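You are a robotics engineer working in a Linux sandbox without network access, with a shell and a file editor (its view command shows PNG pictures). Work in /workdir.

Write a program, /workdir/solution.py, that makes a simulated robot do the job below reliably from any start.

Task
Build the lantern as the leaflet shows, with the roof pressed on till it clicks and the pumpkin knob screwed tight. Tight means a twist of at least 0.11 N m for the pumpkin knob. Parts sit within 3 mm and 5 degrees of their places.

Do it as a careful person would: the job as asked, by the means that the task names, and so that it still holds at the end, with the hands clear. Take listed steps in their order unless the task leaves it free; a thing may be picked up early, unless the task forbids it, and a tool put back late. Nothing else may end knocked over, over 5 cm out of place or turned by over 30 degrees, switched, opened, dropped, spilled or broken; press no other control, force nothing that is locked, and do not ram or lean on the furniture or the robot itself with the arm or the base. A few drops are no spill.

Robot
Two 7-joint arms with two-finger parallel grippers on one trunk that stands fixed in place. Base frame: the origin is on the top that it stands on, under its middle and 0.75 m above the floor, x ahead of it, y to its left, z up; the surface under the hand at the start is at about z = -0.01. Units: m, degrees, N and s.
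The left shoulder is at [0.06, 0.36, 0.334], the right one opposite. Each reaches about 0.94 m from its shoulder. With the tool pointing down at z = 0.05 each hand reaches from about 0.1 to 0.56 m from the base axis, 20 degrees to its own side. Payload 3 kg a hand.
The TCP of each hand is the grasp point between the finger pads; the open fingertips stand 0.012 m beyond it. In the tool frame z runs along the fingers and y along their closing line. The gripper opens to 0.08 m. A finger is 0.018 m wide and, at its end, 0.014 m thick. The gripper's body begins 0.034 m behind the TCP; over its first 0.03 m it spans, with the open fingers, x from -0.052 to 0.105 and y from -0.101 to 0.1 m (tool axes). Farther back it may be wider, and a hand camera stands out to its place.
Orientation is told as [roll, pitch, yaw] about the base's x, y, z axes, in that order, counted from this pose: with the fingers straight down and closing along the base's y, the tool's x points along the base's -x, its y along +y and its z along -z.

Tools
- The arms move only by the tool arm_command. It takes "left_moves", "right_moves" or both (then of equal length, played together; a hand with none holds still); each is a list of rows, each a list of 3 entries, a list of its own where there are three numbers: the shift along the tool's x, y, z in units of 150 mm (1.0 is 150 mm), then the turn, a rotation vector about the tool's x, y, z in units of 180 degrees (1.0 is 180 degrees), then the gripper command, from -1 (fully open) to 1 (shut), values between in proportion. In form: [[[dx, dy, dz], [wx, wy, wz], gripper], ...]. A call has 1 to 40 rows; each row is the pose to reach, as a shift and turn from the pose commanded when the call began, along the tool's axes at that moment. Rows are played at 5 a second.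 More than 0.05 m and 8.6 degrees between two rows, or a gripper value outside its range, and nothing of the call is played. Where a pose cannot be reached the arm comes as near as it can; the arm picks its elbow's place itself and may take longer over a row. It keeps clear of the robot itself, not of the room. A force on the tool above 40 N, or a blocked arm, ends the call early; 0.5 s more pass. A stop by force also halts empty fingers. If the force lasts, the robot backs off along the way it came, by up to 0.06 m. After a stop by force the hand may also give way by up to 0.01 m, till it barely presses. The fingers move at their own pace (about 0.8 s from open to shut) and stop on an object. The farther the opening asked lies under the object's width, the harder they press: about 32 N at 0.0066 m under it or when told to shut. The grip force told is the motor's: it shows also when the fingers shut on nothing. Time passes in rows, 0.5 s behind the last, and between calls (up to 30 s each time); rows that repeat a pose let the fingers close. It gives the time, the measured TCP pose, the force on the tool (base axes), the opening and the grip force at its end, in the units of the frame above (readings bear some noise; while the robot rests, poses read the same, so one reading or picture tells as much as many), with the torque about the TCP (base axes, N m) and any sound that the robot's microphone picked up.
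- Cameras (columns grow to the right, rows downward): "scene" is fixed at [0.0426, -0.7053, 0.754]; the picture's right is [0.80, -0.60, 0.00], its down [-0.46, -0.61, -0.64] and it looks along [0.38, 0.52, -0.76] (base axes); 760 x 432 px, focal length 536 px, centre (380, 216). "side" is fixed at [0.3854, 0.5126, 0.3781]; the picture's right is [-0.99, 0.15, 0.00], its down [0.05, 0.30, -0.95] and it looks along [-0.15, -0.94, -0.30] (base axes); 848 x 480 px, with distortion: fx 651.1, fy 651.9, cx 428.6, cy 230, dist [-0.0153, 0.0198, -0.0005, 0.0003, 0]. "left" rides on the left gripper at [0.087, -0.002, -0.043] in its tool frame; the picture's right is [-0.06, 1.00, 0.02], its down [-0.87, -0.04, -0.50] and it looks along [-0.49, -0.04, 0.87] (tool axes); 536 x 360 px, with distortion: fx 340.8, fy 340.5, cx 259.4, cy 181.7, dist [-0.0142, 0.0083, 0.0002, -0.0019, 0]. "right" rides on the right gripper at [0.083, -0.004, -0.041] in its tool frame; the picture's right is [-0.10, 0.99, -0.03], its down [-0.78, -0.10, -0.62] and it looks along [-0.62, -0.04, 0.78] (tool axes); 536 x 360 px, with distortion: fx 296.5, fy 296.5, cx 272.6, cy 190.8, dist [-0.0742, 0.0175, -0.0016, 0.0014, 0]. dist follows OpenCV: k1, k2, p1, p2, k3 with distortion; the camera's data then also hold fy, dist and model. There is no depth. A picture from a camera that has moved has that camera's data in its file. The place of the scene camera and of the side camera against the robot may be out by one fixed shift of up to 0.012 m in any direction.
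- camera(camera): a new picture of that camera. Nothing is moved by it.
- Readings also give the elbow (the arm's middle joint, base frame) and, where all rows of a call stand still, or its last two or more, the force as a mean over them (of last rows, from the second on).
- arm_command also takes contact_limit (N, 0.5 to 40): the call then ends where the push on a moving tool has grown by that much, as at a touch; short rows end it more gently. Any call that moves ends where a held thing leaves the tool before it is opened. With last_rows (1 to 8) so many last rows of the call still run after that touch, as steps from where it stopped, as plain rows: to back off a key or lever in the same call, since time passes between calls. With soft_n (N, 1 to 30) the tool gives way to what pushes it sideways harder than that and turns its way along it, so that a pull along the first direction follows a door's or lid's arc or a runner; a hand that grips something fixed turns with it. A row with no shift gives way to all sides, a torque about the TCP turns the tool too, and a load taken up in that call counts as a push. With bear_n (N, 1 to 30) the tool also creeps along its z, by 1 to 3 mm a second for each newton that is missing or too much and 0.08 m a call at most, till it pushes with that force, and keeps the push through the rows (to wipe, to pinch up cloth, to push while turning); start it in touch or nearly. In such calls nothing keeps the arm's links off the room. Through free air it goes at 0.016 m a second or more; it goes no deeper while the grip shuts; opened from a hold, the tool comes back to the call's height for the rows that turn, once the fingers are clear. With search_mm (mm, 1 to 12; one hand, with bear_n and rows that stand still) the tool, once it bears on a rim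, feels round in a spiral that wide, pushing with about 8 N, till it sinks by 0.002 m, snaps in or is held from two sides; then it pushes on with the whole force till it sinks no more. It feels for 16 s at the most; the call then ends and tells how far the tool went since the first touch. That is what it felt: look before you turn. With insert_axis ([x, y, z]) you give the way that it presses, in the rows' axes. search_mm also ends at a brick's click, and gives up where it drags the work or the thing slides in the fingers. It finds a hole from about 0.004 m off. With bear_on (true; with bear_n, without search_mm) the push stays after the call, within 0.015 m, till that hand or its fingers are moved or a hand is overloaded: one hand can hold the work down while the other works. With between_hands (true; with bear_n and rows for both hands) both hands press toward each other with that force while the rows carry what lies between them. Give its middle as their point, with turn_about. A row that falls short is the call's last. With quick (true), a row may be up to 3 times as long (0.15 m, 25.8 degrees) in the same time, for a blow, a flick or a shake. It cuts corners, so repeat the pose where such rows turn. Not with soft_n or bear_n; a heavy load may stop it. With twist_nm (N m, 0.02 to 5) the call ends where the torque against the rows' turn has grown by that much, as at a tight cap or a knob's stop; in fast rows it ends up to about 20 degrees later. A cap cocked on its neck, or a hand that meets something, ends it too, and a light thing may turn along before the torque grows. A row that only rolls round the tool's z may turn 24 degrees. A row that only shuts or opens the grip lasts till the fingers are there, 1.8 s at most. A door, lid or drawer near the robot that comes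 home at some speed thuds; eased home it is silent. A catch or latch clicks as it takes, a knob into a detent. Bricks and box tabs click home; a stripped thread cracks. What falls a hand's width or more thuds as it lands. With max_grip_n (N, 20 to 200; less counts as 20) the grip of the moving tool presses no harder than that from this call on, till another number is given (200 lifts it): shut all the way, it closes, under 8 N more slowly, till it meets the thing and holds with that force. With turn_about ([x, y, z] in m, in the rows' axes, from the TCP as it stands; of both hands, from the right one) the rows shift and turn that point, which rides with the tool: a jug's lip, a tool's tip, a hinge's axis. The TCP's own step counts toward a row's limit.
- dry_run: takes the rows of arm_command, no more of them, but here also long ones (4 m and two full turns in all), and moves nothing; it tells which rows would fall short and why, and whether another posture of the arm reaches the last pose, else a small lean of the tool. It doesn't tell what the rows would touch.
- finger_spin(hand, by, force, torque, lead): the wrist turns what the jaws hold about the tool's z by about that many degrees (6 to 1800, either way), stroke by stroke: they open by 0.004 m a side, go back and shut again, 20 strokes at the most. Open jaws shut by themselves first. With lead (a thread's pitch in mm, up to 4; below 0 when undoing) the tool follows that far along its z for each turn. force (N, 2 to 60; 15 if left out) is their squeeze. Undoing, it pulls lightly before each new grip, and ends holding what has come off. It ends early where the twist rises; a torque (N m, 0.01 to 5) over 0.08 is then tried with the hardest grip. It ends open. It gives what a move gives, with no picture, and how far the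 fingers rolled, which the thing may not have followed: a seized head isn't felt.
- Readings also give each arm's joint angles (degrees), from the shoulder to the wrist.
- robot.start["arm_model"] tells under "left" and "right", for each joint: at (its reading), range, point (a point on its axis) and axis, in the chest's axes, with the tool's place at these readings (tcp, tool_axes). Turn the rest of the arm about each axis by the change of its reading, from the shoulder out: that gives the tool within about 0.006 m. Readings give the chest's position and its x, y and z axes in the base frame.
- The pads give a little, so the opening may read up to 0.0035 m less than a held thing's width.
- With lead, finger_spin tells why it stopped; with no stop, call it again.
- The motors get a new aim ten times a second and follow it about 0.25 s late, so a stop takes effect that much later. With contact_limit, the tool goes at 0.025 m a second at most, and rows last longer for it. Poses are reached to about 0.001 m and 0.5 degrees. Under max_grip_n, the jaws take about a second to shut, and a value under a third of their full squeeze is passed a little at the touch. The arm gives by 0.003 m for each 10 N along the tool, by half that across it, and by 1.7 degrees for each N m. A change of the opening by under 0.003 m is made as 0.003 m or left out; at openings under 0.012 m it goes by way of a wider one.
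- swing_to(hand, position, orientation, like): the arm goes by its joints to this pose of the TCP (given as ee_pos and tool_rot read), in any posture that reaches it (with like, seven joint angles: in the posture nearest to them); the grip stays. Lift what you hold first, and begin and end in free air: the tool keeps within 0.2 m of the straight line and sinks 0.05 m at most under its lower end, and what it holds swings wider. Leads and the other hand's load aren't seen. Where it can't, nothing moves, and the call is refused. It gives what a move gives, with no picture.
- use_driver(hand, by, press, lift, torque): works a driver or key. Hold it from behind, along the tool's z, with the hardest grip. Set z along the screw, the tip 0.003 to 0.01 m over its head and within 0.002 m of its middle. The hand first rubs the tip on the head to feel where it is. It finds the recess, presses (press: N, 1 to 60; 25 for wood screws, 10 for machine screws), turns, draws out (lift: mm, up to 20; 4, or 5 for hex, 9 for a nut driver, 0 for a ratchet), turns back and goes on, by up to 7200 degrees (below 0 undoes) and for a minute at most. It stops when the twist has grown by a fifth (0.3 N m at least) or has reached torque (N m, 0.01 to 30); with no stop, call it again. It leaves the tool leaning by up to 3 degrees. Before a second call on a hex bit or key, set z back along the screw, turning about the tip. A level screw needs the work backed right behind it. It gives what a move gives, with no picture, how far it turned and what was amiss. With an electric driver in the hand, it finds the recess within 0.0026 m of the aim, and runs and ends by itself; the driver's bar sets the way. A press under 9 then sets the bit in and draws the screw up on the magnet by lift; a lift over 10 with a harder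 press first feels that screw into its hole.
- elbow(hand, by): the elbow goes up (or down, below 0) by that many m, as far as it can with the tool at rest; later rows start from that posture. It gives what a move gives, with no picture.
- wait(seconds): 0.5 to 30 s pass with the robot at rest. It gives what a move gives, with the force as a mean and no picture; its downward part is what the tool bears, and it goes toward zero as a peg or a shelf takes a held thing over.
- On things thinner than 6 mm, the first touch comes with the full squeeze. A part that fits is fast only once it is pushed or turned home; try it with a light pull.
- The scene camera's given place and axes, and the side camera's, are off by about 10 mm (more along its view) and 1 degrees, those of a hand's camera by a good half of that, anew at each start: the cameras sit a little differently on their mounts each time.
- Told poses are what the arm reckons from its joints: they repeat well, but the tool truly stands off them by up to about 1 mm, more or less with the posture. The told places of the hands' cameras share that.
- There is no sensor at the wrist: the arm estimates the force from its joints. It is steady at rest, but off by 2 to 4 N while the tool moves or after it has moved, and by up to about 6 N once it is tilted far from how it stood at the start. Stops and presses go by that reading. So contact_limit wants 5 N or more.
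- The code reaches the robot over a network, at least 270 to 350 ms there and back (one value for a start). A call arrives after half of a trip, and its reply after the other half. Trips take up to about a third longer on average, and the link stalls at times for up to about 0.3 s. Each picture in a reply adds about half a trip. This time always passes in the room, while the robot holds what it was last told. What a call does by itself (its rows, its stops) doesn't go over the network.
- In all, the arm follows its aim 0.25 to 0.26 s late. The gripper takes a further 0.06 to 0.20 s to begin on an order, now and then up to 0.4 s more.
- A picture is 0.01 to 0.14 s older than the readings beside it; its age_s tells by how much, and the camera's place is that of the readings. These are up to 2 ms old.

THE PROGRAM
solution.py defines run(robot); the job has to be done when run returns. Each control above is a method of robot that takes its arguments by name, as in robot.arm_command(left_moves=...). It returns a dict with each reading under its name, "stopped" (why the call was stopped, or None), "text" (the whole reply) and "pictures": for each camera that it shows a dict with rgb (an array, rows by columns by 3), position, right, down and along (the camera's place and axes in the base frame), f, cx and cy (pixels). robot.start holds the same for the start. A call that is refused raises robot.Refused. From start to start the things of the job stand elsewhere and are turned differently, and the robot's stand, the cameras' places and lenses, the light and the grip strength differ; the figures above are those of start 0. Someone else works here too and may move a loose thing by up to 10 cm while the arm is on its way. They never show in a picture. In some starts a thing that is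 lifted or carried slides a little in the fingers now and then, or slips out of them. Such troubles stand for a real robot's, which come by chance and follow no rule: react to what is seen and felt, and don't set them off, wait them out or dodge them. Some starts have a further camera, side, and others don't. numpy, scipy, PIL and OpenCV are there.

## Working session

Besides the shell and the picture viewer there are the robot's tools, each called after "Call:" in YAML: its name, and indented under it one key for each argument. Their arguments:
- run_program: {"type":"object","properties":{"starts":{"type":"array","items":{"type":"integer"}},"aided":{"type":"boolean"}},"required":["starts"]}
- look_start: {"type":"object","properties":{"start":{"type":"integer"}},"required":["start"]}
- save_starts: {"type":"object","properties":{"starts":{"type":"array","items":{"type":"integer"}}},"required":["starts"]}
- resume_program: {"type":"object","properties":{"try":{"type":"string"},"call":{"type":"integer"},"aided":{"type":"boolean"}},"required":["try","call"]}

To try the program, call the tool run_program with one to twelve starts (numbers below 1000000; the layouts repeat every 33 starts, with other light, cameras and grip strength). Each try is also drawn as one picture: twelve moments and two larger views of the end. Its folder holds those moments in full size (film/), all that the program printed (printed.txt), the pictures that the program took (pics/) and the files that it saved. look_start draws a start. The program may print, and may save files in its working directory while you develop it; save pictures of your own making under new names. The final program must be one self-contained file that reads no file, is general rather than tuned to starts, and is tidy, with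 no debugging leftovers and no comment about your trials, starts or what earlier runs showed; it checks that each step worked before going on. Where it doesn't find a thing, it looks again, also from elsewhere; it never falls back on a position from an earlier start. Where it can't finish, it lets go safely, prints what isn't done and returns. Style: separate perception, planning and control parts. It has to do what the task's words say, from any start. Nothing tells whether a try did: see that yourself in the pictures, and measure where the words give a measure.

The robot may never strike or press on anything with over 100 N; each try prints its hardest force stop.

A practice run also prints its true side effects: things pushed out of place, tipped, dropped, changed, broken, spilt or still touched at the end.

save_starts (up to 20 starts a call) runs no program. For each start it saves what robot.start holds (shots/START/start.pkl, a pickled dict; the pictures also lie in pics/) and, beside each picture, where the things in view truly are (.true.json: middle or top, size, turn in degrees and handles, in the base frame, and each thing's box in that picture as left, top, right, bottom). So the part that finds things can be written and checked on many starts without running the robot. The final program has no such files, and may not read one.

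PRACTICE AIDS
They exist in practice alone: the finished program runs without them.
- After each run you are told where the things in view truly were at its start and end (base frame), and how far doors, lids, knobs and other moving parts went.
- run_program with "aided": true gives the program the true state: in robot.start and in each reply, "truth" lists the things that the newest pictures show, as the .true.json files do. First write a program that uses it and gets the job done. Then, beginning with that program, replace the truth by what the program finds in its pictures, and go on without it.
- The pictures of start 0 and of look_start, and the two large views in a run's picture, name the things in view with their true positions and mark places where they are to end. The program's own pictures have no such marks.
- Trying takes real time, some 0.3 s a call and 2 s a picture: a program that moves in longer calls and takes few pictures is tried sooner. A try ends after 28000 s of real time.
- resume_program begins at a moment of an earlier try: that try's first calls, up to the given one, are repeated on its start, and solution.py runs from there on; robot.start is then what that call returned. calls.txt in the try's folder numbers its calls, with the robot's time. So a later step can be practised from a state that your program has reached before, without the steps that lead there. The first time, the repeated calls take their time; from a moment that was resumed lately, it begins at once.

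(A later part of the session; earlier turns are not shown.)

```bash
cd /workdir && wc -l src/* && cat mk && cat exp/dev.py && cat ed.py
```

```text
   126 src/00_head.py
   114 src/10_shapes.py
    52 src/12_parts.py
    98 src/14_kinematics.py
   116 src/15_robot.py
   114 src/20_view.py
   135 src/22_belief.py
   130 src/24_search.py
   116 src/25_fallen.py
    84 src/26_relief.py
   166 src/28_scene.py
   155 src/30_space.py
   111 src/31_grasps.py
   305 src/32_planner.py
   106 src/40_rig.py
   164 src/42_mover.py
   439 src/44_builder.py
  2531 total
#!/bin/bash
# mk [extra files]: builds solution.py from src plus extras
cd /workdir; cat src/*.py "$@" > solution.py; python3 -m py_compile solution.py


import pickle, time, traceback
np.set_printoptions(suppress=True,linewidth=220,precision=4)
class Spy:
    def __init__(s,r):
        s.r=r; s.start=r.start; s.Refused=r.Refused; s.log=[('start',{},r.start)]; s.fits=[]; s.states=[]; s.t0=time.process_time(); s.truth=r.start.get('truth')
    def __getattr__(s,n):
        def f(**k):
            try: r=getattr(s.r,n)(**k)
            except s.r.Refused as e:
                s.log.append((n,k,str(e))); print('  #',n,'REFUSED',str(e)[:300]); raise
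            s.log.append((n,k,r)); h=k.get('hand') or k.get('camera') or ('left' if 'left_moves' in k else 'right' if 'right_moves' in k else None)
            if r.get('truth'): s.truth=r['truth']
            extra={a:b for a,b in r.items() if not a.startswith(('left_','right_','chest','left joints','right joints')) and a not in('text','pictures','truth','time','stops so far') and b}
            if n=='camera': print('  #%d'%(len(s.log)-1),n,h,'cpu %.0f'%(time.process_time()-s.t0))
            elif n=='dry_run': print('  #%d'%(len(s.log)-1),n,h,extra)
            elif h: print('  #%d'%(len(s.log)-1),n,h,r['time'],r[h+'_ee_pos'],r[h+'_tool_rot'],'q',np.round(r[h+'_joint angles']).astype(int),('dq %.0f'%abs(np.subtract(k['like'],r[h+'_joint angles'])).max() if 'like' in k else ''),'F',r[h+'_contact_force'],r[h+'_torque'][2],'g',r[h+'_gripper_width'],r[h+'_gripper_force'],extra or '')
            elif extra: print('  #%d'%(len(s.log)-1),n,extra)
            return r
        return f
def DEBUG(kind,*a):
    n=len(SPY.log)-1
    if kind=='update':
        views,b,tally,names=a
        print('  update',' '.join('%s%s=%s'%('*'*(p in names),p.split()[0],'+'.join('%d/%d~%d'%tuple(c) for c in (t if len(t)<3 else [t.sum(0)]))) for p,t in tally.items() if t[:,1].sum()>10 or p in names))
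        SPY.fits.append((n,dict(b.poses),dict(b.parents),[(v.hand,v.stance) for v in views]))
    elif kind=='find': print('  find',a[0],np.sort(a[1])[::-1][:4].round(2))
    elif kind=='plan': print('  PLAN',a[0],[m and (m.hand,m.name.split()[0],round(float(m.cost),1),round(m.width/MM),(m.grasp[:3,3]/MM).round().tolist(),m.grasp[:3,2].round(1).tolist(),(m.postures[-1]/DEG).round().astype(int).tolist()) for m in a[1:]])
    elif kind=='slip':
        sc=a[1].scene; SPY.wait(seconds=1.5); r=SPY.camera(camera='scene')
        T=[t for t in (r.get('truth') or []) if t['name'].endswith({'knob':'pumpkin knob'}.get(a[0],a[0]))]
        print('SLIP',a[0],(sc.belief.place(a[0])[:3,3]/MM).round()); print('  truth',T[:1])
    elif kind=='step':
        print('STEP',a[0],'at',n,'cpu %.0f'%(time.process_time()-SPY.t0)); s=a[1].scene
        SPY.states.append((n,a[0],dict(poses=dict(s.belief.poses),parents=dict(s.belief.parents),cov=s.belief.cov.copy(),stances=dict(s.stances),clutter=s.clutter,homes=dict(s.homes),done=list(a[1].done),missing=list(s.missing),fallen=set(s.fallen),held_width=s.held_width,fast=set(a[1].fast))))
    else: print('  '+kind,*[(x/MM).round(2).tolist() if isinstance(x,np.ndarray) else x for x in a])
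_run=run
def run(robot):
    global SPY
    SPY=Spy(robot)
    try: _run(SPY)
    except Exception: print('CRASH',traceback.format_exc())
    finally:
        for n,k,r in SPY.log:
            if isinstance(r,dict):
                for p in (r.get('pictures') or {}).values():
                    if p['rgb'].ndim==3: p['rgb']=cv2.imencode('.jpg',p['rgb'],[cv2.IMWRITE_JPEG_QUALITY,95,cv2.IMWRITE_JPEG_SAMPLING_FACTOR,cv2.IMWRITE_JPEG_SAMPLING_FACTOR_444])[1].ravel()
        pickle.dump(SPY.log,open('log.pkl','wb')); pickle.dump((SPY.fits,SPY.states),open('fits.pkl','wb')); print(' '*4000)
import glob
def _find(a):
    hits=[f for f in glob.glob('/workdir/src/*.py')+['/workdir/exp/dev.py'] for _ in range(open(f).read().count(a))]
    if len(hits)!=1: print('EDIT FAILED',len(hits),repr(a[:90])); return None,None
    return hits[0],open(hits[0]).read()
def sub(a,b):
    f,s=_find(a)
    if f: open(f,'w').write(s.replace(a,b))
def span(a,z,b):
    f,s=_find(a)
    if f:
        i=s.index(a); j=s.find(z,i+1) if z else len(s)
        if j<0: print('EDIT FAILED end',repr(z)); open('/tmp/lost.txt','w').write(b); return
        open(f,'w').write(s[:i]+b+s[j:])
    else: open('/tmp/lost.txt','w').write(b)
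```

```bash
cd /workdir && cat src/28_scene.py
```

```text
class Scene:
    """What is known about the table: where the parts are and what else stands there."""

    STANCE = spread(0.5, 0.5, 0.5, 0.08, 0.08, 0.08)
    GRIP = spread(0.5, 0.1, 0.5, 0.15, 0.5, 0.15)

    def __init__(self):
        self.belief, self.stances, self.serial = Belief(), {}, itertools.count()
        self.clutter, self.mapped, self.homes, self.fallen = np.zeros((0, 4)), False, {}, set()
        self.missing = [name for name in CUES if name not in PANES]
        self.excuse, self.caution, self.held_width = 0.0, 1.0, 0.0
        self.belief.put("table", None, pose((0, 0, -0.005)), spread(0, 0, 8))
        for hand in HANDS:
            self.belief.put(hand, None, pose(), spread(4, 4, 5, 0.5, 0.5, 0.5))

    def level(self):
        return self.belief.place("table")[2, 3]

    def seat(self, name):
        return self.belief.place(SEATS[name][0]) @ SEATS[name][1]

    def place(self, name):
        """The part's pose; a pane that leans in the holder gives way, and counts as upright."""
        place = self.belief.place(name)
        if self.belief.parents[name] != "holder":
            return place
        return upright(*apply(place, 0.005 * UP) - 0.005 * UP, yaw_of(place))

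    def base_of(self, name):
        """The thing on the table that carries the part, or the part itself."""
        return self.belief.chain(name)[1]

    def held(self, hand):
        """The part in this hand, if any."""
        holds = hand in self.stances and self.belief.parents.get("grip") == self.stances[hand][0]
        return self.belief.children("grip")[0] if holds else None

    def grasp(self, name):
        """The tool's pose in the frame of the part that it holds."""
        return inverse(self.belief.poses["grip"] @ self.belief.poses[name])

    def stand(self, hand, q, told):
        """Notes a hand's posture. The error of its told pose changes as far as the posture does."""
        belief, node = self.belief, next(self.serial)
        if hand in self.stances:
            old, old_q, old_told = self.stances[hand]
            share = np.exp(-np.linalg.norm(q - old_q) / (200 * DEG) - 0.01)
            kept = blend(pose(), inverse(old_told) @ belief.poses[old], share)
            belief.put(node, None, told @ kept, self.STANCE * np.sqrt(1 - share ** 2))
            belief.inherit(node, old, share)
            belief.parents = {child: node if parent == old else parent for child, parent in belief.parents.items()}
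        else:
            belief.put(node, None, told, self.STANCE)
        self.stances[hand] = node, q, told
        return node

    def play(self, name):
        return play(name, self.belief.parents[name], self.belief.poses[name])

    def take(self, hand, name, grasp, width):
        self.belief.put("grip", self.stances[hand][0], pose(), self.GRIP)
        self.belief.put(name, "grip", inverse(grasp), np.zeros(6))
        self.fallen -= {name} - {"knob"}  # how a round knob sits in the fingers cannot be seen well enough
        self.held_width = width
        self.unsettle(name)

    def leave(self, name, parent, local):
        """Notes that the part now stands on the table or in another part."""
        if self.belief.parents[name] == "grip":
            self.belief.drop("grip")
        self.belief.put(name, parent, local, play(name, parent, local) / (1 + 2 * (parent == "roof")))

    def miss(self, name):
        """Notes that the thing that carries the part has to be found again. A knob that has moved may have tipped."""
        if self.belief.parents[name] != "grip" and self.base_of(name) not in self.missing:
            self.missing.append(self.base_of(name))
            self.fallen |= {self.base_of(name)} & {"knob"}

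    def lose(self, name):
        """Notes that the part may have fallen."""
        self.leave(name, "table", pose(self.belief.place(name)[:3, 3] * (1, 1, 0)))
        self.fallen.add(name)
        self.miss(name)

    def unsettle(self, name, scale=1.0):
        """Allows for the part to have slipped in the fingers or to have been nudged."""
        parent = self.belief.parents[name]
        if parent == "grip":
            wobble = 3 * (self.held_width != WIDTHS[name])
            self.belief.loosen("grip", scale * spread(2, 0, 2, wobble, 0.3 if name == "knob" else 3))
            self.belief.loosen(name, scale * spread(0, 0, 0, yaw=4 * (name == "roof")))
        else:
            self.belief.loosen(self.base_of(name), scale * 0.3 * self.play(self.base_of(name)))
            if parent != "table":
                self.belief.loosen(name, min(scale, 1) * self.play(name))

    def update(self, views, names):
        """Takes in the views. Returns those of the named parts, and of their bases, that should show but do not."""
        trials, parents, doubtful = [], self.belief.parents, []
        bases = [self.base_of(name) for name in names if parents[name] != "grip"]
        for reaches in ((12, 8, 5, 3, 2, 2), (30, 22, 15, 10, 6, 3, 2, 2)):
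            for name in doubtful:
                self.unsettle(name, 3)
            belief, tally = fit(self.belief, views, self.belief.parts(), reaches)
            DEBUG("update", views, belief, tally, names)
            shares = {part: support(counts, self.excuse if parents[part] == "table" else 0.7) for part, counts in tally.items()}
            shown = [part for part, counts in tally.items() if counts[:, 1].sum() > 20]
            sought = [part for part in (*bases, *names) if part in shown or part in bases and part in names]
            trials.append((sum(support(tally[part]) for part in sought) - 0.09 * len(trials), self.belief.copy(), reaches, belief, shares))
            doubtful = [part for part in dict.fromkeys(sought) if support(tally[part]) < CONFIRMED]
            if not doubtful:
                break
        _, prior, reaches, self.belief, shares = max(trials, key=lambda trial: trial[0])
        confirmed = [part for part, share in shares.items() if share > STILL_THERE]
        if set(shown) - set(confirmed):
            self.belief = fit(prior, views, confirmed, reaches)[0]
        return [part for part in sought if part not in confirmed]

    def lower(self, name, depth):
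        """Notes that the part should have sunk by that much."""
        self.belief.poses[name] = shifted(self.belief.poses[name], -depth * UP)
        self.belief.loosen(name, np.pad((0.2, 0.2, 0.7), (0, 3)) * depth)

    def turned_along(self, views, angle):
        """Follows the frame, which may have turned clockwise by up to that angle. Returns how far it did."""
        self.age()
        before, trials = self.belief.poses["frame"], []
        group = [part for part in self.belief.parts() if "frame" in self.belief.chain(part)]
        for guess in np.arange(0, max(angle - 8 * DEG, -85 * DEG), -8 * DEG):
            prior = self.belief.copy()
            prior.poses["frame"] = before @ pose(rot=turn(2, guess))
            prior.loosen("frame", 0.3 * self.play("frame"))
            belief, tally = fit(prior, views, group, (12, 8, 5, 3, 2, 2))
            trials.append((support(np.vstack(list(tally.values()))), belief))
            DEBUG("update", views, belief, tally, [])
            if trials[-1][0] > 0.62:
                break
        self.belief = max(trials, key=lambda trial: trial[0])[1]
        return wrap(yaw_of(inverse(before) @ self.belief.poses["frame"]), np.pi / 2)

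    def age(self):
        """Lets old measurements fade, so that an error in them does not last."""
        belief, current = self.belief, [stance[0] for stance in self.stances.values()]
        for node in [node for node in belief.poses if isinstance(node, int) and node not in current]:
            belief.drop(node)
        for part in belief.children("table"):
            belief.loosen(part, 0.015 * self.play(part))
        for pane in belief.children("holder"):
            belief.loosen(pane, 0.25 * IN_HOLDER)

    def search(self, views, name):
        """Looks for a part anywhere on the table."""
        belief = find(self.belief, views, name, name in self.fallen)
        if belief:
            dragged = self.belief.place(name)[:3, 3] - self.homes[name] if name in self.homes else 0
            self.belief, self.homes[name] = belief, belief.place(name)[:3, 3] - dragged
            self.missing = [thing for thing in self.missing if thing != name]
        return belief is not None

    def obstacles(self, without=(), wary=False):
        """Points on everything, but for the given nodes and what they carry; if wary, also on what is only guessed."""
        parts = [part for part in self.belief.parts() if not set(self.belief.chain(part)) & set(without)]
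        return np.vstack([self.clutter[self.clutter[:, 3] <= max(self.caution, wary), :3]]
                         + [apply(self.place(part), SHAPES[part].skin) for part in parts])
```

```bash
cd /workdir && cat src/44_builder.py
```

```text
def rim_of(name):
    """Points round the part's foot, in its frame."""
    half = SHAPES[name].high
    return np.array([(half[0], 0, 0), (-half[0], 0, 0), (0, half[1], 0), (0, -half[1], 0)])


def nearest_alike(name, place, now):
    """Of the poses in which the part looks as it does in the place, the one nearest to its present pose."""
    spin = yaw_of(inverse(place) @ now)
    return place @ pose(rot=turn(2, spin - wrap(spin, 2 * np.pi / SYMMETRY[name]) * (SYMMETRY[name] < 24)))


class Builder:
    """The steps of the job."""

    RUN_UP = nudge(spread(6, 6, 0, 1.5, 1.5, 2))
    POISE, PROBE, PATIENCE = 0.0025, 0.004, 60
    AIMS = [nudge(spread(x, y, 0, yaw=yaw)) for x, y, yaw in
            ((0, 0, 0), (0, 0, 0), (0, 0.5, 0), (0, -0.5, 0), (0.7, 0, 0), (-0.7, 0, 0), (0, 0, 0.8), (0, 0, -0.8))]

    def __init__(self, robot):
        self.rig, self.scene = Rig(robot), Scene()
        self.planner = Planner(self.rig.arms, self.scene)
        self.mover = Mover(self.rig, self.scene, self.planner)
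        self.watcher = Watcher(self.mover)
        self.done, self.fast, self.stopovers, self.drags, self.tries = [], set(), [], 0, 0

    def holding(self, hand, width):
        return max(width - 0.005, 0.4 * width) < self.rig.width(hand) < width + 0.0025

    def check_grip(self, hand, name):
        if not self.holding(hand, self.scene.held_width):
            self.mover.note(hand)
            DEBUG("slip", name, self)
            self.scene.lose(name)
            self.rig.grip(hand, opening_for(self.scene.held_width))
            raise Setback(f"the {name} slipped out of the fingers")

    def confirm(self, hands, *names):
        """Looks at the parts. What has moved is noted for a search, and the step starts afresh."""
        scene = self.scene
        for name in self.watcher.look(hands, *names):
            if name == names[0] and scene.belief.parents[name] != "grip" and scene.excuse and name != scene.base_of(name):
                scene.lose(name)
            scene.miss(name)
            scene.excuse = min(scene.excuse + 0.5, 1)
            raise Setback(f"the {name} was not where it had been")

    def check_way(self, hand, planned, *poses):
        if not self.rig.can_go(hand, *poses):
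            self.planner.refused[hand].append(planned)
            raise Setback(f"the {hand} arm cannot go on from this posture")

    def approach(self, move):
        """Brings the fingers to the part, with two looks at it on the way in. Tells whether nothing was in the way."""
        rig, scene, hand, name = self.rig, self.scene, move.hand, move.name
        rig.grip(hand, opening_for(move.width))
        planned = scene.place(name) @ move.grasp
        if not scene.held(other(hand)):
            self.mover.travel(hand, move.postures)
        elif not self.mover.visit(hand, move.postures[:1]):
            self.planner.refused[hand].append(planned)
            raise NoWay(f"the {hand} hand finds no way to the other")
        for distance in (NEAR, 0):
            self.confirm([hand], name)
            tool = scene.place(name) @ move.grasp
            if gap(tool, planned)[0] > 0.008 or gap(tool, planned)[1] > 12 * DEG:
                raise Setback(f"the {name} has shifted")
            if distance:
                self.check_way(hand, planned, backed(tool, distance), tool)
            elbow = rig.elbow(hand)
            touched = rig.go(hand, backed(tool, distance), step=0.005, contact_limit=10)
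            if touched or scene.caution < 1 and np.linalg.norm(rig.elbow(hand) - elbow) > 0.12:
                self.planner.refused[hand].append(planned)
                return False
        return True

    def touch_down(self, hand):
        """Lowers the hand by a millimetre at a time until it bears on something. Tells whether it does."""
        rig, forces = self.rig, []
        while len(forces) < 2 * HOVER / MM:
            rig.go(hand, shifted(rig.aim[hand], -MM * UP), hold=3)
            forces.append(rig.force(hand)[2])
            if forces[-1] > forces[0] + 2.5:
                return True
        return False

    def seize(self, move):
        """Closes the fingers on a part or, for a move with no width, sets their tips on it."""
        rig, hand = self.rig, move.hand
        if self.approach(move):
            rig.grip(hand, 0)
            if self.holding(hand, move.width) if move.width else self.touch_down(hand):
                return
            rig.grip(hand, opening_for(move.width))
        rig.go(hand, backed(rig.aim[hand], 2 * NEAR))
        self.scene.miss(move.name)
        raise Setback(f"the {hand} hand did not get hold of the {move.name}")

    def pick(self, move):
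        self.seize(move)
        self.scene.take(move.hand, move.name, move.grasp, move.width)
        raised = shifted(self.rig.aim[move.hand], HOP * UP)
        self.rig.go(move.hand, raised, backed(raised, APPROACH - HOP), step=0.008)
        self.scene.caution, self.tries = 1.0, 0
        self.check_grip(move.hand, move.name)

    def hand_over(self, give, take):
        """Passes the held part into the other hand."""
        rig, scene, name = self.rig, self.scene, give.name
        self.mover.travel(give.hand, give.postures[::-1])
        self.check_grip(give.hand, name)
        scene.unsettle(name)
        self.watcher.look([give.hand], name)
        scene.unsettle(name, 0.5)
        self.seize(take)
        scene.take(take.hand, name, inverse(scene.place(name)) @ rig.aim[take.hand], take.width)
        rig.grip(give.hand, opening_for(give.width))
        rig.go(give.hand, backed(rig.aim[give.hand], APPROACH), step=0.008)

    def let_go(self, move):
        self.rig.grip(move.hand, min(move.width + 0.013, opening_for(move.width)))
        raised = shifted(self.rig.aim[move.hand], HOP * UP)
        self.rig.go(move.hand, raised, backed(raised, RETREAT))

    def drag(self, move):
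        """Slides a part over the table, together with what it stands in."""
        rig, scene, hand = self.rig, self.scene, move.hand
        carrier, shift = scene.base_of(move.name), (move.place - scene.place(move.name))[:3, 3]
        self.seize(move)
        self.drags += 1
        start = rig.tool(hand)
        rig.go(hand, shifted(rig.aim[hand], shift), step=0.003, contact_limit=22)
        scene.belief.poses[carrier] = shifted(scene.belief.poses[carrier], (rig.tool(hand) - start)[:3, 3] * (1, 1, 0))
        for part in scene.belief.children(carrier):
            scene.unsettle(part)
        self.let_go(move)
        scene.caution = 1.0
        if carrier == move.name:
            scene.lose(carrier)
        else:
            self.confirm([hand], move.name)

    def put_aside(self, move):
        """Sets the held part on the table."""
        rig, scene, hand, name = self.rig, self.scene, move.hand, move.name
        self.mover.travel(hand, move.postures)
        self.check_grip(hand, name)
        self.check_way(hand, move.place @ move.grasp, move.place @ move.grasp)
        scene.unsettle(name)
        self.watcher.look([hand], name)
        tool = move.place @ scene.grasp(name)
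        if not rig.go(hand, shifted(tool, 0.02 * UP), shifted(tool, 0.005 * UP), step=0.005, contact_limit=10):
            rig.go(hand, tool, step=0.001, contact_limit=10)
        scene.leave(name, "table", inverse(scene.belief.place("table")) @ move.place)
        if name in scene.fallen:
            scene.miss(name)
        self.let_go(move)

    def watch_joint(self, move):
        """Brings the other hand's camera to where it sees the part meet its seat from a second side."""
        mouth = shifted(move.place, (HANDLING[move.name].entry + self.POISE) * UP)
        tool, arm = mouth @ move.grasp, self.rig.arms[move.hand]
        own_side = unit(tool[:3, 0] * (1, 1, 0))
        poised = arm.follow(move.postures[-1:], tool[None])[0] + np.outer(STROKE if move.name == "knob" else 0, np.eye(7)[6])
        rise = {"candle": 0.5, "roof": 0.25, "knob": 0.25}.get(move.name, 0.45)
        targets = apply(mouth, rim_of(move.name) * (0.5 if move.name == "roof" else 1))

        def wish(outward):
            return 4 * ramp(abs(outward @ own_side), 0.45, 1) + 5 * ramp(abs(outward[:, 2] - rise), 0.1, 0.6)

        postures = self.planner.viewpoints(other(move.hand), self.rig.joints(other(move.hand)),
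                                           np.vstack([self.rig.joints(move.hand), move.postures, poised]), targets, 0.19, wish)
        return [move.hand] + [other(move.hand)] * self.mover.visit(other(move.hand), postures)

    def misfit(self, name, height=0.0, offset=pose()):
        """The pose at that height over the part's seat, and the way from the rim of its foot to there."""
        now = self.scene.belief.place(name)
        goal = nearest_alike(name, shifted(self.scene.seat(name) @ offset, height * UP), now)
        return goal, apply(goal, rim_of(name)) - apply(now, rim_of(name))

    def heights(self, name):
        """How high the rim of the part's foot is over its seat."""
        return -self.misfit(name)[1][:, 2]

    def seated(self, name):
        goal, off = self.misfit(name)
        return (np.hypot(*off.mean(0)[:2]) < 2.5 * MM and self.heights(name).mean() < 2.5 * MM
                and gap(goal, self.scene.belief.place(name))[1] < 4.5 * DEG)

    def review(self, hand, name, eyes, slip):
        """Measures the held part and the one that takes it afresh."""
        self.check_grip(hand, name)
        self.scene.unsettle(name, slip)
        self.scene.unsettle(SEATS[name][0], 0.2 * slip)
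        self.confirm(eyes, name, SEATS[name][0])

    def line_up(self, hand, name, eyes, offset):
        """Poises the part just over its seat. Each try runs up the same way, so that the joints' friction repeats."""
        rig, height = self.rig, HANDLING[name].entry + self.POISE
        for attempt in range(7):
            goal, off = self.misfit(name, height + 0.004 * (attempt == 0), offset)
            DEBUG("misfit", name, off)
            if attempt > 1 and np.hypot(*off.T[:2]).max() < (0.16 + 0.03 * attempt) * MM and abs(off[:, 2]).max() < MM:
                return
            tool = goal @ inverse(self.scene.belief.place(name)) @ rig.aim[hand]
            tool = blend(rig.aim[hand], tool, 1 if attempt < 2 or abs(off).max() > 1.5 * MM else 0.65)
            run_up = shifted(tool @ self.RUN_UP, 0.016 * UP)
            if rig.go(hand, run_up, shifted(tool, 0.008 * UP), tool, step=0.005, hold=2, contact_limit=12):
                rig.go(hand, shifted(rig.aim[hand], HOP * UP), step=0.005)
                raise Setback(f"the {name} met something on the way to its seat")
            self.review(hand, name, eyes, 0.1)

    def sink(self, hand, name, height, **options):
        return self.rig.go(hand, shifted(self.rig.aim[hand], (height - self.heights(name).mean()) * UP), **options)

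    def insert(self, hand, name, eyes):
        """Brings the held part into its seat, and tells whether it could. Later tries aim a little to the sides."""
        rig, entry = self.rig, HANDLING[name].entry
        drive_home = {"roof": self.press, "knob": self.start_thread}.get(name, self.lower)
        for offset in self.AIMS:
            self.line_up(hand, name, eyes, offset)
            poised = rig.aim[hand]
            self.sink(hand, name, entry - self.PROBE, step=0.002, hold=2)
            self.review(hand, name, eyes, 0.5)
            DEBUG("depth", name, self.misfit(name, entry)[1])
            if self.heights(name).max() < entry - 1.5 * MM and drive_home(hand, name, eyes):
                return True
            rig.go(hand, shifted(poised, 0.004 * UP), step=0.004)
            self.review(hand, name, eyes, 1)
        return False

    def lower(self, hand, name, eyes):
        """Slides the part down its seat. Tells whether it got there."""
        for _ in range(4):
            before = self.heights(name).mean()
            if not self.sink(hand, name, 0.7 * MM, step=0.004, contact_limit=14):
                return True
            self.review(hand, name, eyes, 1)
            if self.heights(name).mean() > before - 0.003:
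                break
        return self.heights(name).max() < 0.002

    def press(self, hand, name, eyes):
        """Presses the roof on, harder and harder. Tells whether it clicked."""
        rig = self.rig
        rig.clicked = False
        seated = shifted(rig.aim[hand], -self.heights(name).mean() * UP)
        for depth in np.arange(0.002, 0.016, 0.002):
            if rig.go(hand, shifted(seated, -depth * UP), step=0.002, hold=2) or rig.clicked:
                break
        rig.go(hand, shifted(rig.aim[hand], rig.force(hand)[2] * rig.GIVE * UP), step=0.003)
        if rig.clicked:
            self.fast.add(name)
        return rig.clicked

    def start_thread(self, hand, name, eyes):
        """Gives the knob its first turn."""
        axis = pose(self.scene.belief.place(name)[:3, 3])
        return not self.rig.go(hand, axis @ pose(rot=turn(2, STROKE[-1])) @ inverse(axis) @ self.rig.aim[hand])

    def stroke(self, hand, name, eyes, middle):
        """Turns the knob on by one grip, in short steps near its seat. Tells whether the lantern turned along."""
        rig, scene, height = self.rig, self.scene, max(self.heights(name).mean(), 0)
        angles = STROKE if height < 2.2 * MM else STROKE[[0, -1]]
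        heights = height + LEAD * (angles - angles[0]) * (4 if height > 4.8 * MM else 1)
        tools = pose(scene.seat(name)[:3, 3] + np.outer(heights, UP), turn(2, angles)) @ middle
        rig.grip(hand, opening_for(WIDTHS[name]))
        rig.go(hand, tools[0])
        rig.grip(hand, 0)
        if not self.holding(hand, WIDTHS[name]):
            raise Setback(f"the {name} came off its stud")
        for tool, angle in zip(tools[1:], np.diff(angles)):
            rig.go(hand, tool, hold=2)
            scene.lower(name, -LEAD * angle)
            along = scene.turned_along(self.watcher.views(*eyes), angle)
            DEBUG("stroke", self.heights(name)[:1], round(along / DEG, 1), rig.twist(hand))
            if along < -3 * DEG:
                return True
        return False

    def screw(self, move, eyes):
        """Runs the knob down and on until the whole lantern turns with it, or the fingers slip round it.

        Either takes at least twice the twist that is asked for.
        """
        yaw = yaw_of(move.place @ move.grasp @ pose(rot=TOOL_DOWN))
        middle = upright(0, 0, 0, yaw) @ plain_grasp(move.name)
        for _ in range(28):
            if self.stroke(move.hand, move.name, eyes, middle):
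                break
        if self.heights(move.name).mean() < 2 * MM:
            self.fast.add(move.name)

    def fit(self, move):
        """Takes the held part to its seat and leaves it there; a knob that is on its stud is screwed on."""
        scene, hand, name = self.scene, move.hand, move.name
        (carrier, local), planned = SEATS[name], move.place @ move.grasp
        self.mover.travel(hand, move.postures)
        self.check_way(hand, planned, planned)
        eyes = self.watch_joint(move)
        if scene.held(hand):
            self.review(hand, name, eyes, 1)
            if not self.insert(hand, name, eyes):
                self.planner.refused[hand].append(planned)
                raise Setback(f"the {name} does not go into its seat")
            scene.leave(name, carrier, shifted(local, self.heights(name).mean() * (name == "knob") * UP))
        else:
            self.confirm(eyes, name)
        try:
            if name == "knob":
                self.screw(move, eyes)
        finally:
            self.let_go(move)
        self.confirm(eyes, name)
        if not self.finished(name):
            raise Setback(f"the {name} is not seated")
        self.done.append(name)

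    def finished(self, name):
        DEBUG("seated", name, self.misfit(name)[1])
        return self.seated(name) and (name in self.fast or name not in ("roof", "knob"))

    def stopover(self, hand, name):
        """The move that sets the held part on a free spot, or None."""
        scene, spots, self.stopovers = self.scene, self.stopovers + self.planner.free_spots(name), []
        moves = (self.planner.set_down(hand, name, scene.held_width, scene.grasp(name), spot, False, attitude)
                 for attitude in attitudes(name, scene.grasp(name)) for spot in spots)
        return next(filter(None, moves), None)

    def deliver(self, hand, name):
        """Fits the held part or, where the grasp is not right for that, sets it down or hands it over."""
        scene, planner, move = self.scene, self.planner, None
        self.check_grip(hand, name)
        if self.tries > 2 and name not in PANES:
            scene.fallen.add(name)
        if scene.held_width == WIDTHS[name]:
            move = planner.set_down(hand, name, WIDTHS[name], scene.grasp(name), scene.seat(name), True)
        if price(move) > 8 or self.stopovers or name in scene.fallen:
            if name not in PANES and (aside := self.stopover(hand, name)):
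                return self.put_aside(aside)
            if name not in ("roof", "knob") and (meeting := planner.handover(hand, name)):
                DEBUG("plan", "handover", *meeting)
                return self.hand_over(*meeting)
        if not move:
            raise Setback(f"the {hand} hand cannot bring the {name} to its seat")
        self.tries += 1
        return self.fit(move)

    def rework(self, name):
        """Has another look at a part that has been left in its seat, and sets right what is amiss."""
        scene, planner = self.scene, self.planner
        scene.unsettle(name)
        scene.miss(name)
        self.watcher.relocate("frame")
        if self.finished(name):
            self.done.append(name)
        elif name == "knob" and (move := cheapest(
                planner.set_down(hand, name, WIDTHS[name], plain_grasp(name), scene.seat(name), True) for hand in HANDS)):
            self.fit(move)
        elif name == "roof" and name in self.fast and (move := planner.retrieve(name)):
            self.seize(move)
            self.press(move.hand, name, [move.hand])
            self.let_go(move)
        else:
            self.fetch(name)

    def fetch(self, name):
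        """Picks the part up, or first makes room for that."""
        scene, planner = self.scene, self.planner
        if self.drags < 10 and (shove := planner.shove(name)):
            DEBUG("plan", "shove", shove)
            return self.drag(shove)
        move = planner.transfer(name, scene.place(name), scene.seat(name))
        relay = planner.relay(name) if price(move) > 4 and name not in PANES else None
        self.stopovers = [relay.place] if price(relay) + 1 < price(move) else []
        move = relay if self.stopovers else move
        if not move and planner.transfer(name, None, scene.seat(name)):
            move = planner.retrieve(name)
        DEBUG("plan", name, move, relay)
        if move:
            return self.pick(move)
        if scene.caution:
            scene.caution = max(scene.caution - 0.7, 0)
        else:
            self.watcher.survey()
        raise Setback(f"neither hand has room to get the {name} to its seat")

    def advance(self, name):
        """Does the next thing that brings the part nearer to its seat."""
        scene = self.scene
        hand = next(filter(scene.held, HANDS), None)
        if not scene.mapped:
            self.watcher.survey()
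        elif scene.missing:
            self.watcher.relocate(scene.missing[0])
        elif hand:
            self.deliver(hand, name)
        elif scene.belief.parents[name] == SEATS[name][0]:
            self.rework(name)
        else:
            self.fetch(name)

    def mount(self, name):
        """Works on one part until it is in its seat. Tells whether it got there."""
        self.drags = self.scene.excuse = 0
        for _ in range(self.PATIENCE):
            DEBUG("step", name, self)
            try:
                self.advance(name)
            except Setback as setback:
                print("Setback:", setback)
            if name in self.done:
                return True
        return False

    def retire(self):
        """Sets down what is still in a hand and takes both hands clear of the work."""
        for hand in filter(self.scene.held, HANDS):
            with suppress(Setback):
                if move := self.stopover(hand, self.scene.held(hand)):
                    self.put_aside(move)
        for hand in HANDS:
            with suppress(Setback):
                self.mover.draw_back(hand)

    def build(self):
        for hand in HANDS:
            tool = self.rig.aim[hand]
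            self.rig.go(hand, shifted(tool, max(0.42 - tool[2, 3], 0) * UP), step=0.03)
        all(map(self.mount, SEATS))
        self.retire()


def run(robot):
    builder = Builder(robot)
    builder.build()
    left_over = [name for name in SEATS if name not in builder.done]
    print("Not fitted: " + ", ".join(left_over) if left_over else "The lantern is built.")
```

```bash
cd /workdir && cat src/00_head.py src/12_parts.py src/22_belief.py
```

```text
"""Builds the toy lantern: candle, four panes, roof and pumpkin knob.

The file has four parts: geometry, perception, planning and control.
Lengths are in metres and angles in radians, except where the robot is spoken to.
"""
import itertools
from collections import namedtuple
from contextlib import suppress

import cv2
import numpy as np
from scipy import ndimage
from scipy.optimize import linear_sum_assignment
from scipy.spatial import ConvexHull, cKDTree
from scipy.spatial.transform import Rotation

# ======================================================================================
# GEOMETRY
# ======================================================================================

MM = 0.001
DEG = np.pi / 180
HANDS = ("left", "right")
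UP = np.array([0.0, 0.0, 1.0])
TOOL_DOWN = np.diag([-1.0, 1.0, -1.0])
TABLE = np.array([(-0.1, -1.0), (0.7, 0.5)])  # the corners of the area that is searched
FENCE = np.array([(-0.4, -1.0), (0.62, 0.9)])  # the arms stay in here, clear of the walls
TALLEST = 0.28  # no thing on the table is higher


def other(hand):
    return HANDS[1 - HANDS.index(hand)]


def wrap(angle, period=2 * np.pi):
    return (angle + period / 2) % period - period / 2


def unit(v):
    return v / np.maximum(np.linalg.norm(v, axis=-1, keepdims=True), 1e-12)


def ramp(x, zero, one):
    return np.clip((x - zero) / (one - zero), 0, 1)


def turn(axis, angle):
    """Rotation matrices about coordinate axis 0, 1 or 2; the angle may be an array."""
    c, s = np.cos(angle), np.sin(angle)
    i, j = (axis + 1) % 3, (axis + 2) % 3
    rot = np.zeros(np.shape(angle) + (3, 3))
    rot[..., axis, axis] = 1
    rot[..., i, i], rot[..., j, j], rot[..., i, j], rot[..., j, i] = c, c, -s, s
    return rot


def rot_exp(vector):
    return Rotation.from_rotvec(vector).as_matrix()


def rot_log(rot):
    return Rotation.from_matrix(rot).as_rotvec()


def pose(position=(0, 0, 0), rot=np.eye(3)):
    """4 x 4 poses from positions and rotations."""
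    position, rot = np.asarray(position, float), np.asarray(rot, float)
    out = np.zeros(np.broadcast_shapes(position.shape[:-1], rot.shape[:-2]) + (4, 4))
    out[..., :3, :3], out[..., :3, 3], out[..., 3, 3] = rot, position, 1
    return out


def inverse(p):
    rot = np.swapaxes(p[..., :3, :3], -1, -2)
    return pose(-(rot @ p[..., :3, 3:])[..., 0], rot)


def apply(p, points):
    return np.asarray(points) @ p[:3, :3].T + p[:3, 3]


def shifted(p, shift):
    """The pose moved along the base's axes."""
    return pose(p[..., :3, 3] + shift, p[..., :3, :3])


def nudge(step):
    """The pose for a step of three shifts and a rotation vector."""
    return pose(step[:3], rot_exp(step[3:]))


def blend(a, b, share):
    """The pose that share of the way from a to b."""
    step = inverse(a) @ b
    return a @ nudge(share * np.append(step[:3, 3], rot_log(step[:3, :3])))


def upright(x, y, z, yaw=0.0):
    return pose((x, y, z), turn(2, yaw))


def looking(eyes, target, downs):
    """Poses at the eyes with z toward the target and y as near as can be to downs."""
    along = unit(target - eyes)
    right = unit(np.cross(downs, along))
    return pose(eyes, np.stack([right, np.cross(along, right), along], axis=-1))


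def yaw_of(p):
    return np.arctan2(p[1, 0], p[0, 0])


def lean_of(p):
    return np.arccos(np.clip(p[2, 2], -1, 1))


def gap(a, b):
    """Distance and angle between two poses."""
    return (np.linalg.norm(a[:3, 3] - b[:3, 3]),
            np.linalg.norm(rot_log(a[:3, :3].T @ b[:3, :3])))


def thinned(points, cell):
    return points[np.unique(np.round(points[:, :3] / cell), axis=0, return_index=True)[1]]


BLACK, GLOSSY, STEEL, ORANGE, YELLOW, GREEN, PURPLE, CREAM, GOLD, WOOD, VIVID = range(11)
FLOOR, RING_TOP, POST_TOP, SLOT, ROOF_SEAT = 0.014, 0.0205, 0.092, 0.048, 0.085
ROOF_TOP, BOSS_TOP, STUD_TOP = 0.033, 0.0534, 0.062
PANE_HALF, PANE_TOP = 0.0445, 0.077
HOLDER_SLOTS = [pose((0, y, 0.007)) for y in (-0.069, -0.023, 0.023, 0.069)]

# In the leaflet's order, which also runs clockwise round the frame as seen from above.
PANES = {"yellow pane": YELLOW, "purple pane": PURPLE, "green pane": GREEN, "orange pane": ORANGE}

KNOB_LEANS = np.array([0, 69, 142]) * DEG  # it comes to rest on its foot, on its side or on its stem
WIDTHS = {"candle": 0.038, "roof": 0.035, "knob": 0.03, **dict.fromkeys(PANES, 0.003)}  # where the fingers go

# A dark spot of each pane's picture, as (x, z), where a pane that is upside down would be clear.
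# The cobweb looks the same both ways up.
MOTIFS = {"yellow pane": (0.02, 0.021), "purple pane": (0.019, 0.047),
          "green pane": (0, PANE_TOP / 2), "orange pane": (0.004, 0.019)}

# Where each part belongs, in the order of the work: (the part that takes it, its pose there).
SEATS = {"candle": ("frame", pose(FLOOR * UP)),
         **{name: ("frame", pose(rot=turn(2, -k * np.pi / 2)) @ pose((0, SLOT, FLOOR))) for k, name in enumerate(PANES)},
         "roof": ("frame", pose(ROOF_SEAT * UP)), "knob": ("roof", pose(BOSS_TOP * UP))}


def frame_shape():
    solids = [squared(BLACK, [(0.058, 0), (0.058, FLOOR - MM), (0.057, FLOOR)]),
              turned(GOLD, [(0.0235, RING_TOP - 0.3 * MM), (0.0235, RING_TOP)], 48),
              turned(BLACK, [(0.0195, RING_TOP), (0.0195, RING_TOP + 0.01 * MM)], 48)]
    post, inner, rib, wall = (0.045, 0.055), (0.0415, 0.046), (0.0415, 0.051), (0.05, 0.055)
    solids += [block(BLACK, xs, ys, (FLOOR, POST_TOP - 0.3 * MM), yaw) for yaw in np.arange(4) * np.pi / 2
               for xs, ys in ((post, post), (inner, inner), (rib, wall), (wall, rib))]
    return Shape(*solids)


SHAPES = {
    "frame": frame_shape(),
    "holder": Shape(block(WOOD, (-0.04, 0.04), (-0.088, 0.088), (0, 0.018))),
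    "roof": Shape(squared(GLOSSY, [(0.061, 0), (0.061, 0.0095), (0.02, ROOF_TOP)]),
                  turned(GLOSSY, [(0.0178, ROOF_TOP), (0.0178, BOSS_TOP - 0.002), (0.0162, BOSS_TOP)]),
                  turned(STEEL, [(0.0025, BOSS_TOP), (0.0025, STUD_TOP)], 16)),
    "candle": Shape(turned(CREAM, [(0.019, 0), (0.019, 0.055)], 48),
                    turned(GOLD, [(0.002, 0.053), (0.0045, 0.06), (0.0007, 0.071)], 12)),
    "knob": Shape(turned(ORANGE, [(0.0157 * np.cos(a), 0.013 + 0.012 * np.sin(a))
                                  for a in np.linspace(-1.2, 1.2, 9)], 24),
                  turned(ORANGE, [(0.0098, 0), (0.0098, 0.006)], 24),
                  turned(GREEN, [(0.0026, 0.022), (0.0021, 0.029)], 12)),
    **{name: Shape(block(colour, (-PANE_HALF, PANE_HALF), (-0.0015, 0.0015), (0, PANE_TOP), gloss=16 * DEG))
       for name, colour in PANES.items()},
}
FULL_HOLDER = Shape(Solid(VIVID, SHAPES["holder"].solids[0].corners),
                    *(Solid(VIVID, apply(slot, SHAPES["green pane"].solids[0].corners)) for slot in HOLDER_SLOTS))


def spread(x, y, z, roll=0.0, pitch=0.0, yaw=0.0):
    """The doubt about a pose in its own axes, from millimetres and degrees."""
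    return np.array([x * MM, y * MM, z * MM, roll * DEG, pitch * DEG, yaw * DEG])


class Belief:
    """Uncertain poses, each given in its parent's frame, with their joint covariance.

    Its nodes are the table, the parts, each hand's camera mount (named as the hand)
    and the stances: where a tool truly stood when a picture was taken.
    """

    def __init__(self, poses=(), parents=(), cov=np.zeros((0, 0))):
        self.poses, self.parents, self.cov = dict(poses), dict(parents), cov.copy()

    def copy(self):
        return Belief(self.poses, self.parents, self.cov)

    def parts(self):
        return [node for node in self.poses if node in SHAPES]

    def rows(self, node):
        return 6 * list(self.poses).index(node) + np.arange(6)

    def put(self, node, parent, local, doubt):
        if node in self.poses:
            self.drop(node)
        self.poses[node], self.parents[node] = local, parent
        self.cov = np.pad(self.cov, (0, 6))
        self.loosen(node, doubt)

    def drop(self, node):
        rows = self.rows(node)
        self.cov = np.delete(np.delete(self.cov, rows, 0), rows, 1)
        del self.poses[node], self.parents[node]

    def loosen(self, node, doubt):
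        rows = self.rows(node)
        self.cov[rows, rows] += doubt ** 2

    def inherit(self, node, source, share):
        """Lets a share of the source's error be part of the node's error too."""
        self.cov[self.rows(node)] += share * self.cov[self.rows(source)]
        self.cov[:, self.rows(node)] += share * self.cov[:, self.rows(source)]

    def chain(self, node):
        return [] if node is None else self.chain(self.parents[node]) + [node]

    def children(self, node):
        return [part for part in self.parts() if self.parents[part] == node]

    def place(self, node):
        parent = self.parents[node]
        return self.poses[node] if parent is None else self.place(parent) @ self.poses[node]

    def places(self):
        return {part: self.place(part) for part in self.parts()}

    def camera(self, view):
        return self.poses[view.stance] @ view.bracket @ self.poses[view.hand]


def visible_outline(belief, view, name, spacing=4):
    """A part's colour borders as the view should show them, in the part's frame."""
    shape, place, camera = SHAPES[name], belief.place(name), belief.camera(view)
    eye = apply(inverse(place), camera[:3, 3])
    pixel = np.linalg.norm(eye - shape.middle) / view.lens[0, 0]
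    others = [(SHAPES[part], inverse(there) @ place) for part, there in belief.places().items() if part != name]
    points, outward, colours = shape.outline(eye, spacing * pixel, 1.5 * pixel, others)
    shown = view.project(camera, apply(place, points))[1]
    return points[shown], outward[shown], colours[shown]


def in_view(belief, view, name):
    shape = SHAPES[name]
    corners = np.array(list(itertools.product(*zip(shape.low, shape.middle, shape.high))))
    return view.project(belief.camera(view), apply(belief.place(name), corners))[1].mean()


def edge_terms(belief, view, name, outline, reach):
    """What the view shows at each border point, and the slope of its misfit in pixels along the state."""
    place, camera = belief.place(name), belief.camera(view)
    points, outward = apply(place, outline[0]), outline[1] @ place[:3, :3].T
    seen, normal = apply(inverse(camera), points), (outward @ camera[:3, :3])[:, :2]
    borders = view.borders(view.project(camera, points)[0], unit(normal), outline[2], reach)
    slopes = np.zeros((len(points), len(belief.cov)))
    movers = [(node, belief.place(node), 1) for node in belief.chain(name)]
    for node, frame, sign in movers + [(view.stance, belief.poses[view.stance], -1), (view.hand, camera, -1)]:
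        along = outward @ frame[:3, :3]
        slopes[:, belief.rows(node)] += sign * np.hstack([along, np.cross(apply(inverse(frame), points), along)])
    return *borders, slopes * (view.lens[0, 0] / seen[:, 2] / np.linalg.norm(normal, axis=1))[:, None]


def fit(prior, views, names, reaches=(8, 5, 3, 2, 2)):
    """Moves the belief until the parts' outlines lie on the edges in the views.

    Returns the new belief and, for each part, an array with a row for each view: the numbers of
    border points that were confirmed, that were looked for, and that showed the colour but no edge.
    """
    belief, size = prior.copy(), len(prior.cov)
    step = np.zeros(size)
    for count, reach in enumerate(reaches):
        if count in (0, len(reaches) - 2):
            outlines = {(k, name): visible_outline(belief, view, name)
                        for k, view in enumerate(views) for name in names if in_view(belief, view, name)}
        stiffness, pull = np.zeros((size, size)), np.zeros(size)
        tally = {name: np.zeros((len(views), 3)) for name in names}
        for (k, name), outline in outlines.items():
            if len(outline[0]):
                misfit, confidence, filled, slopes = edge_terms(belief, views[k], name, outline, reach)
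                met = (confidence > 0.15) & (abs(misfit) < 1.3)
                tally[name][k] = met.sum(), len(met), (filled & ~met).sum()
                weight = confidence / (1 + (4 * misfit / reach) ** 2)
                if belief.parents[name] == "table":
                    weight[outline[0][:, 2] < MM] *= 0.2  # the contact shadow blurs a part's foot
                weight /= 0.5 + weight.sum() / 80  # errors along one outline are not independent
                stiffness += slopes.T @ (slopes * weight[:, None])
                pull += slopes.T @ (weight * misfit)
        belief.cov = np.linalg.solve(np.eye(size) + prior.cov @ stiffness, prior.cov)
        step = belief.cov @ (pull + stiffness @ step)
        belief.poses = {node: local @ nudge(move)
                        for (node, local), move in zip(prior.poses.items(), step.reshape(-1, 6))}
    belief.cov = (belief.cov + belief.cov.T) / 2
    return belief, tally


def support(counts, excuse=0.0):
    """The share of an outline that was confirmed; a handful of points counts for little.

    Shadow, gloss or a backdrop of the same colour can hide an edge: that much of such points is excused.
    """
    confirmed, sought, edgeless = np.reshape(counts, (-1, 3)).sum(0)
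    return confirmed / (sought - excuse * edgeless + 5)
```

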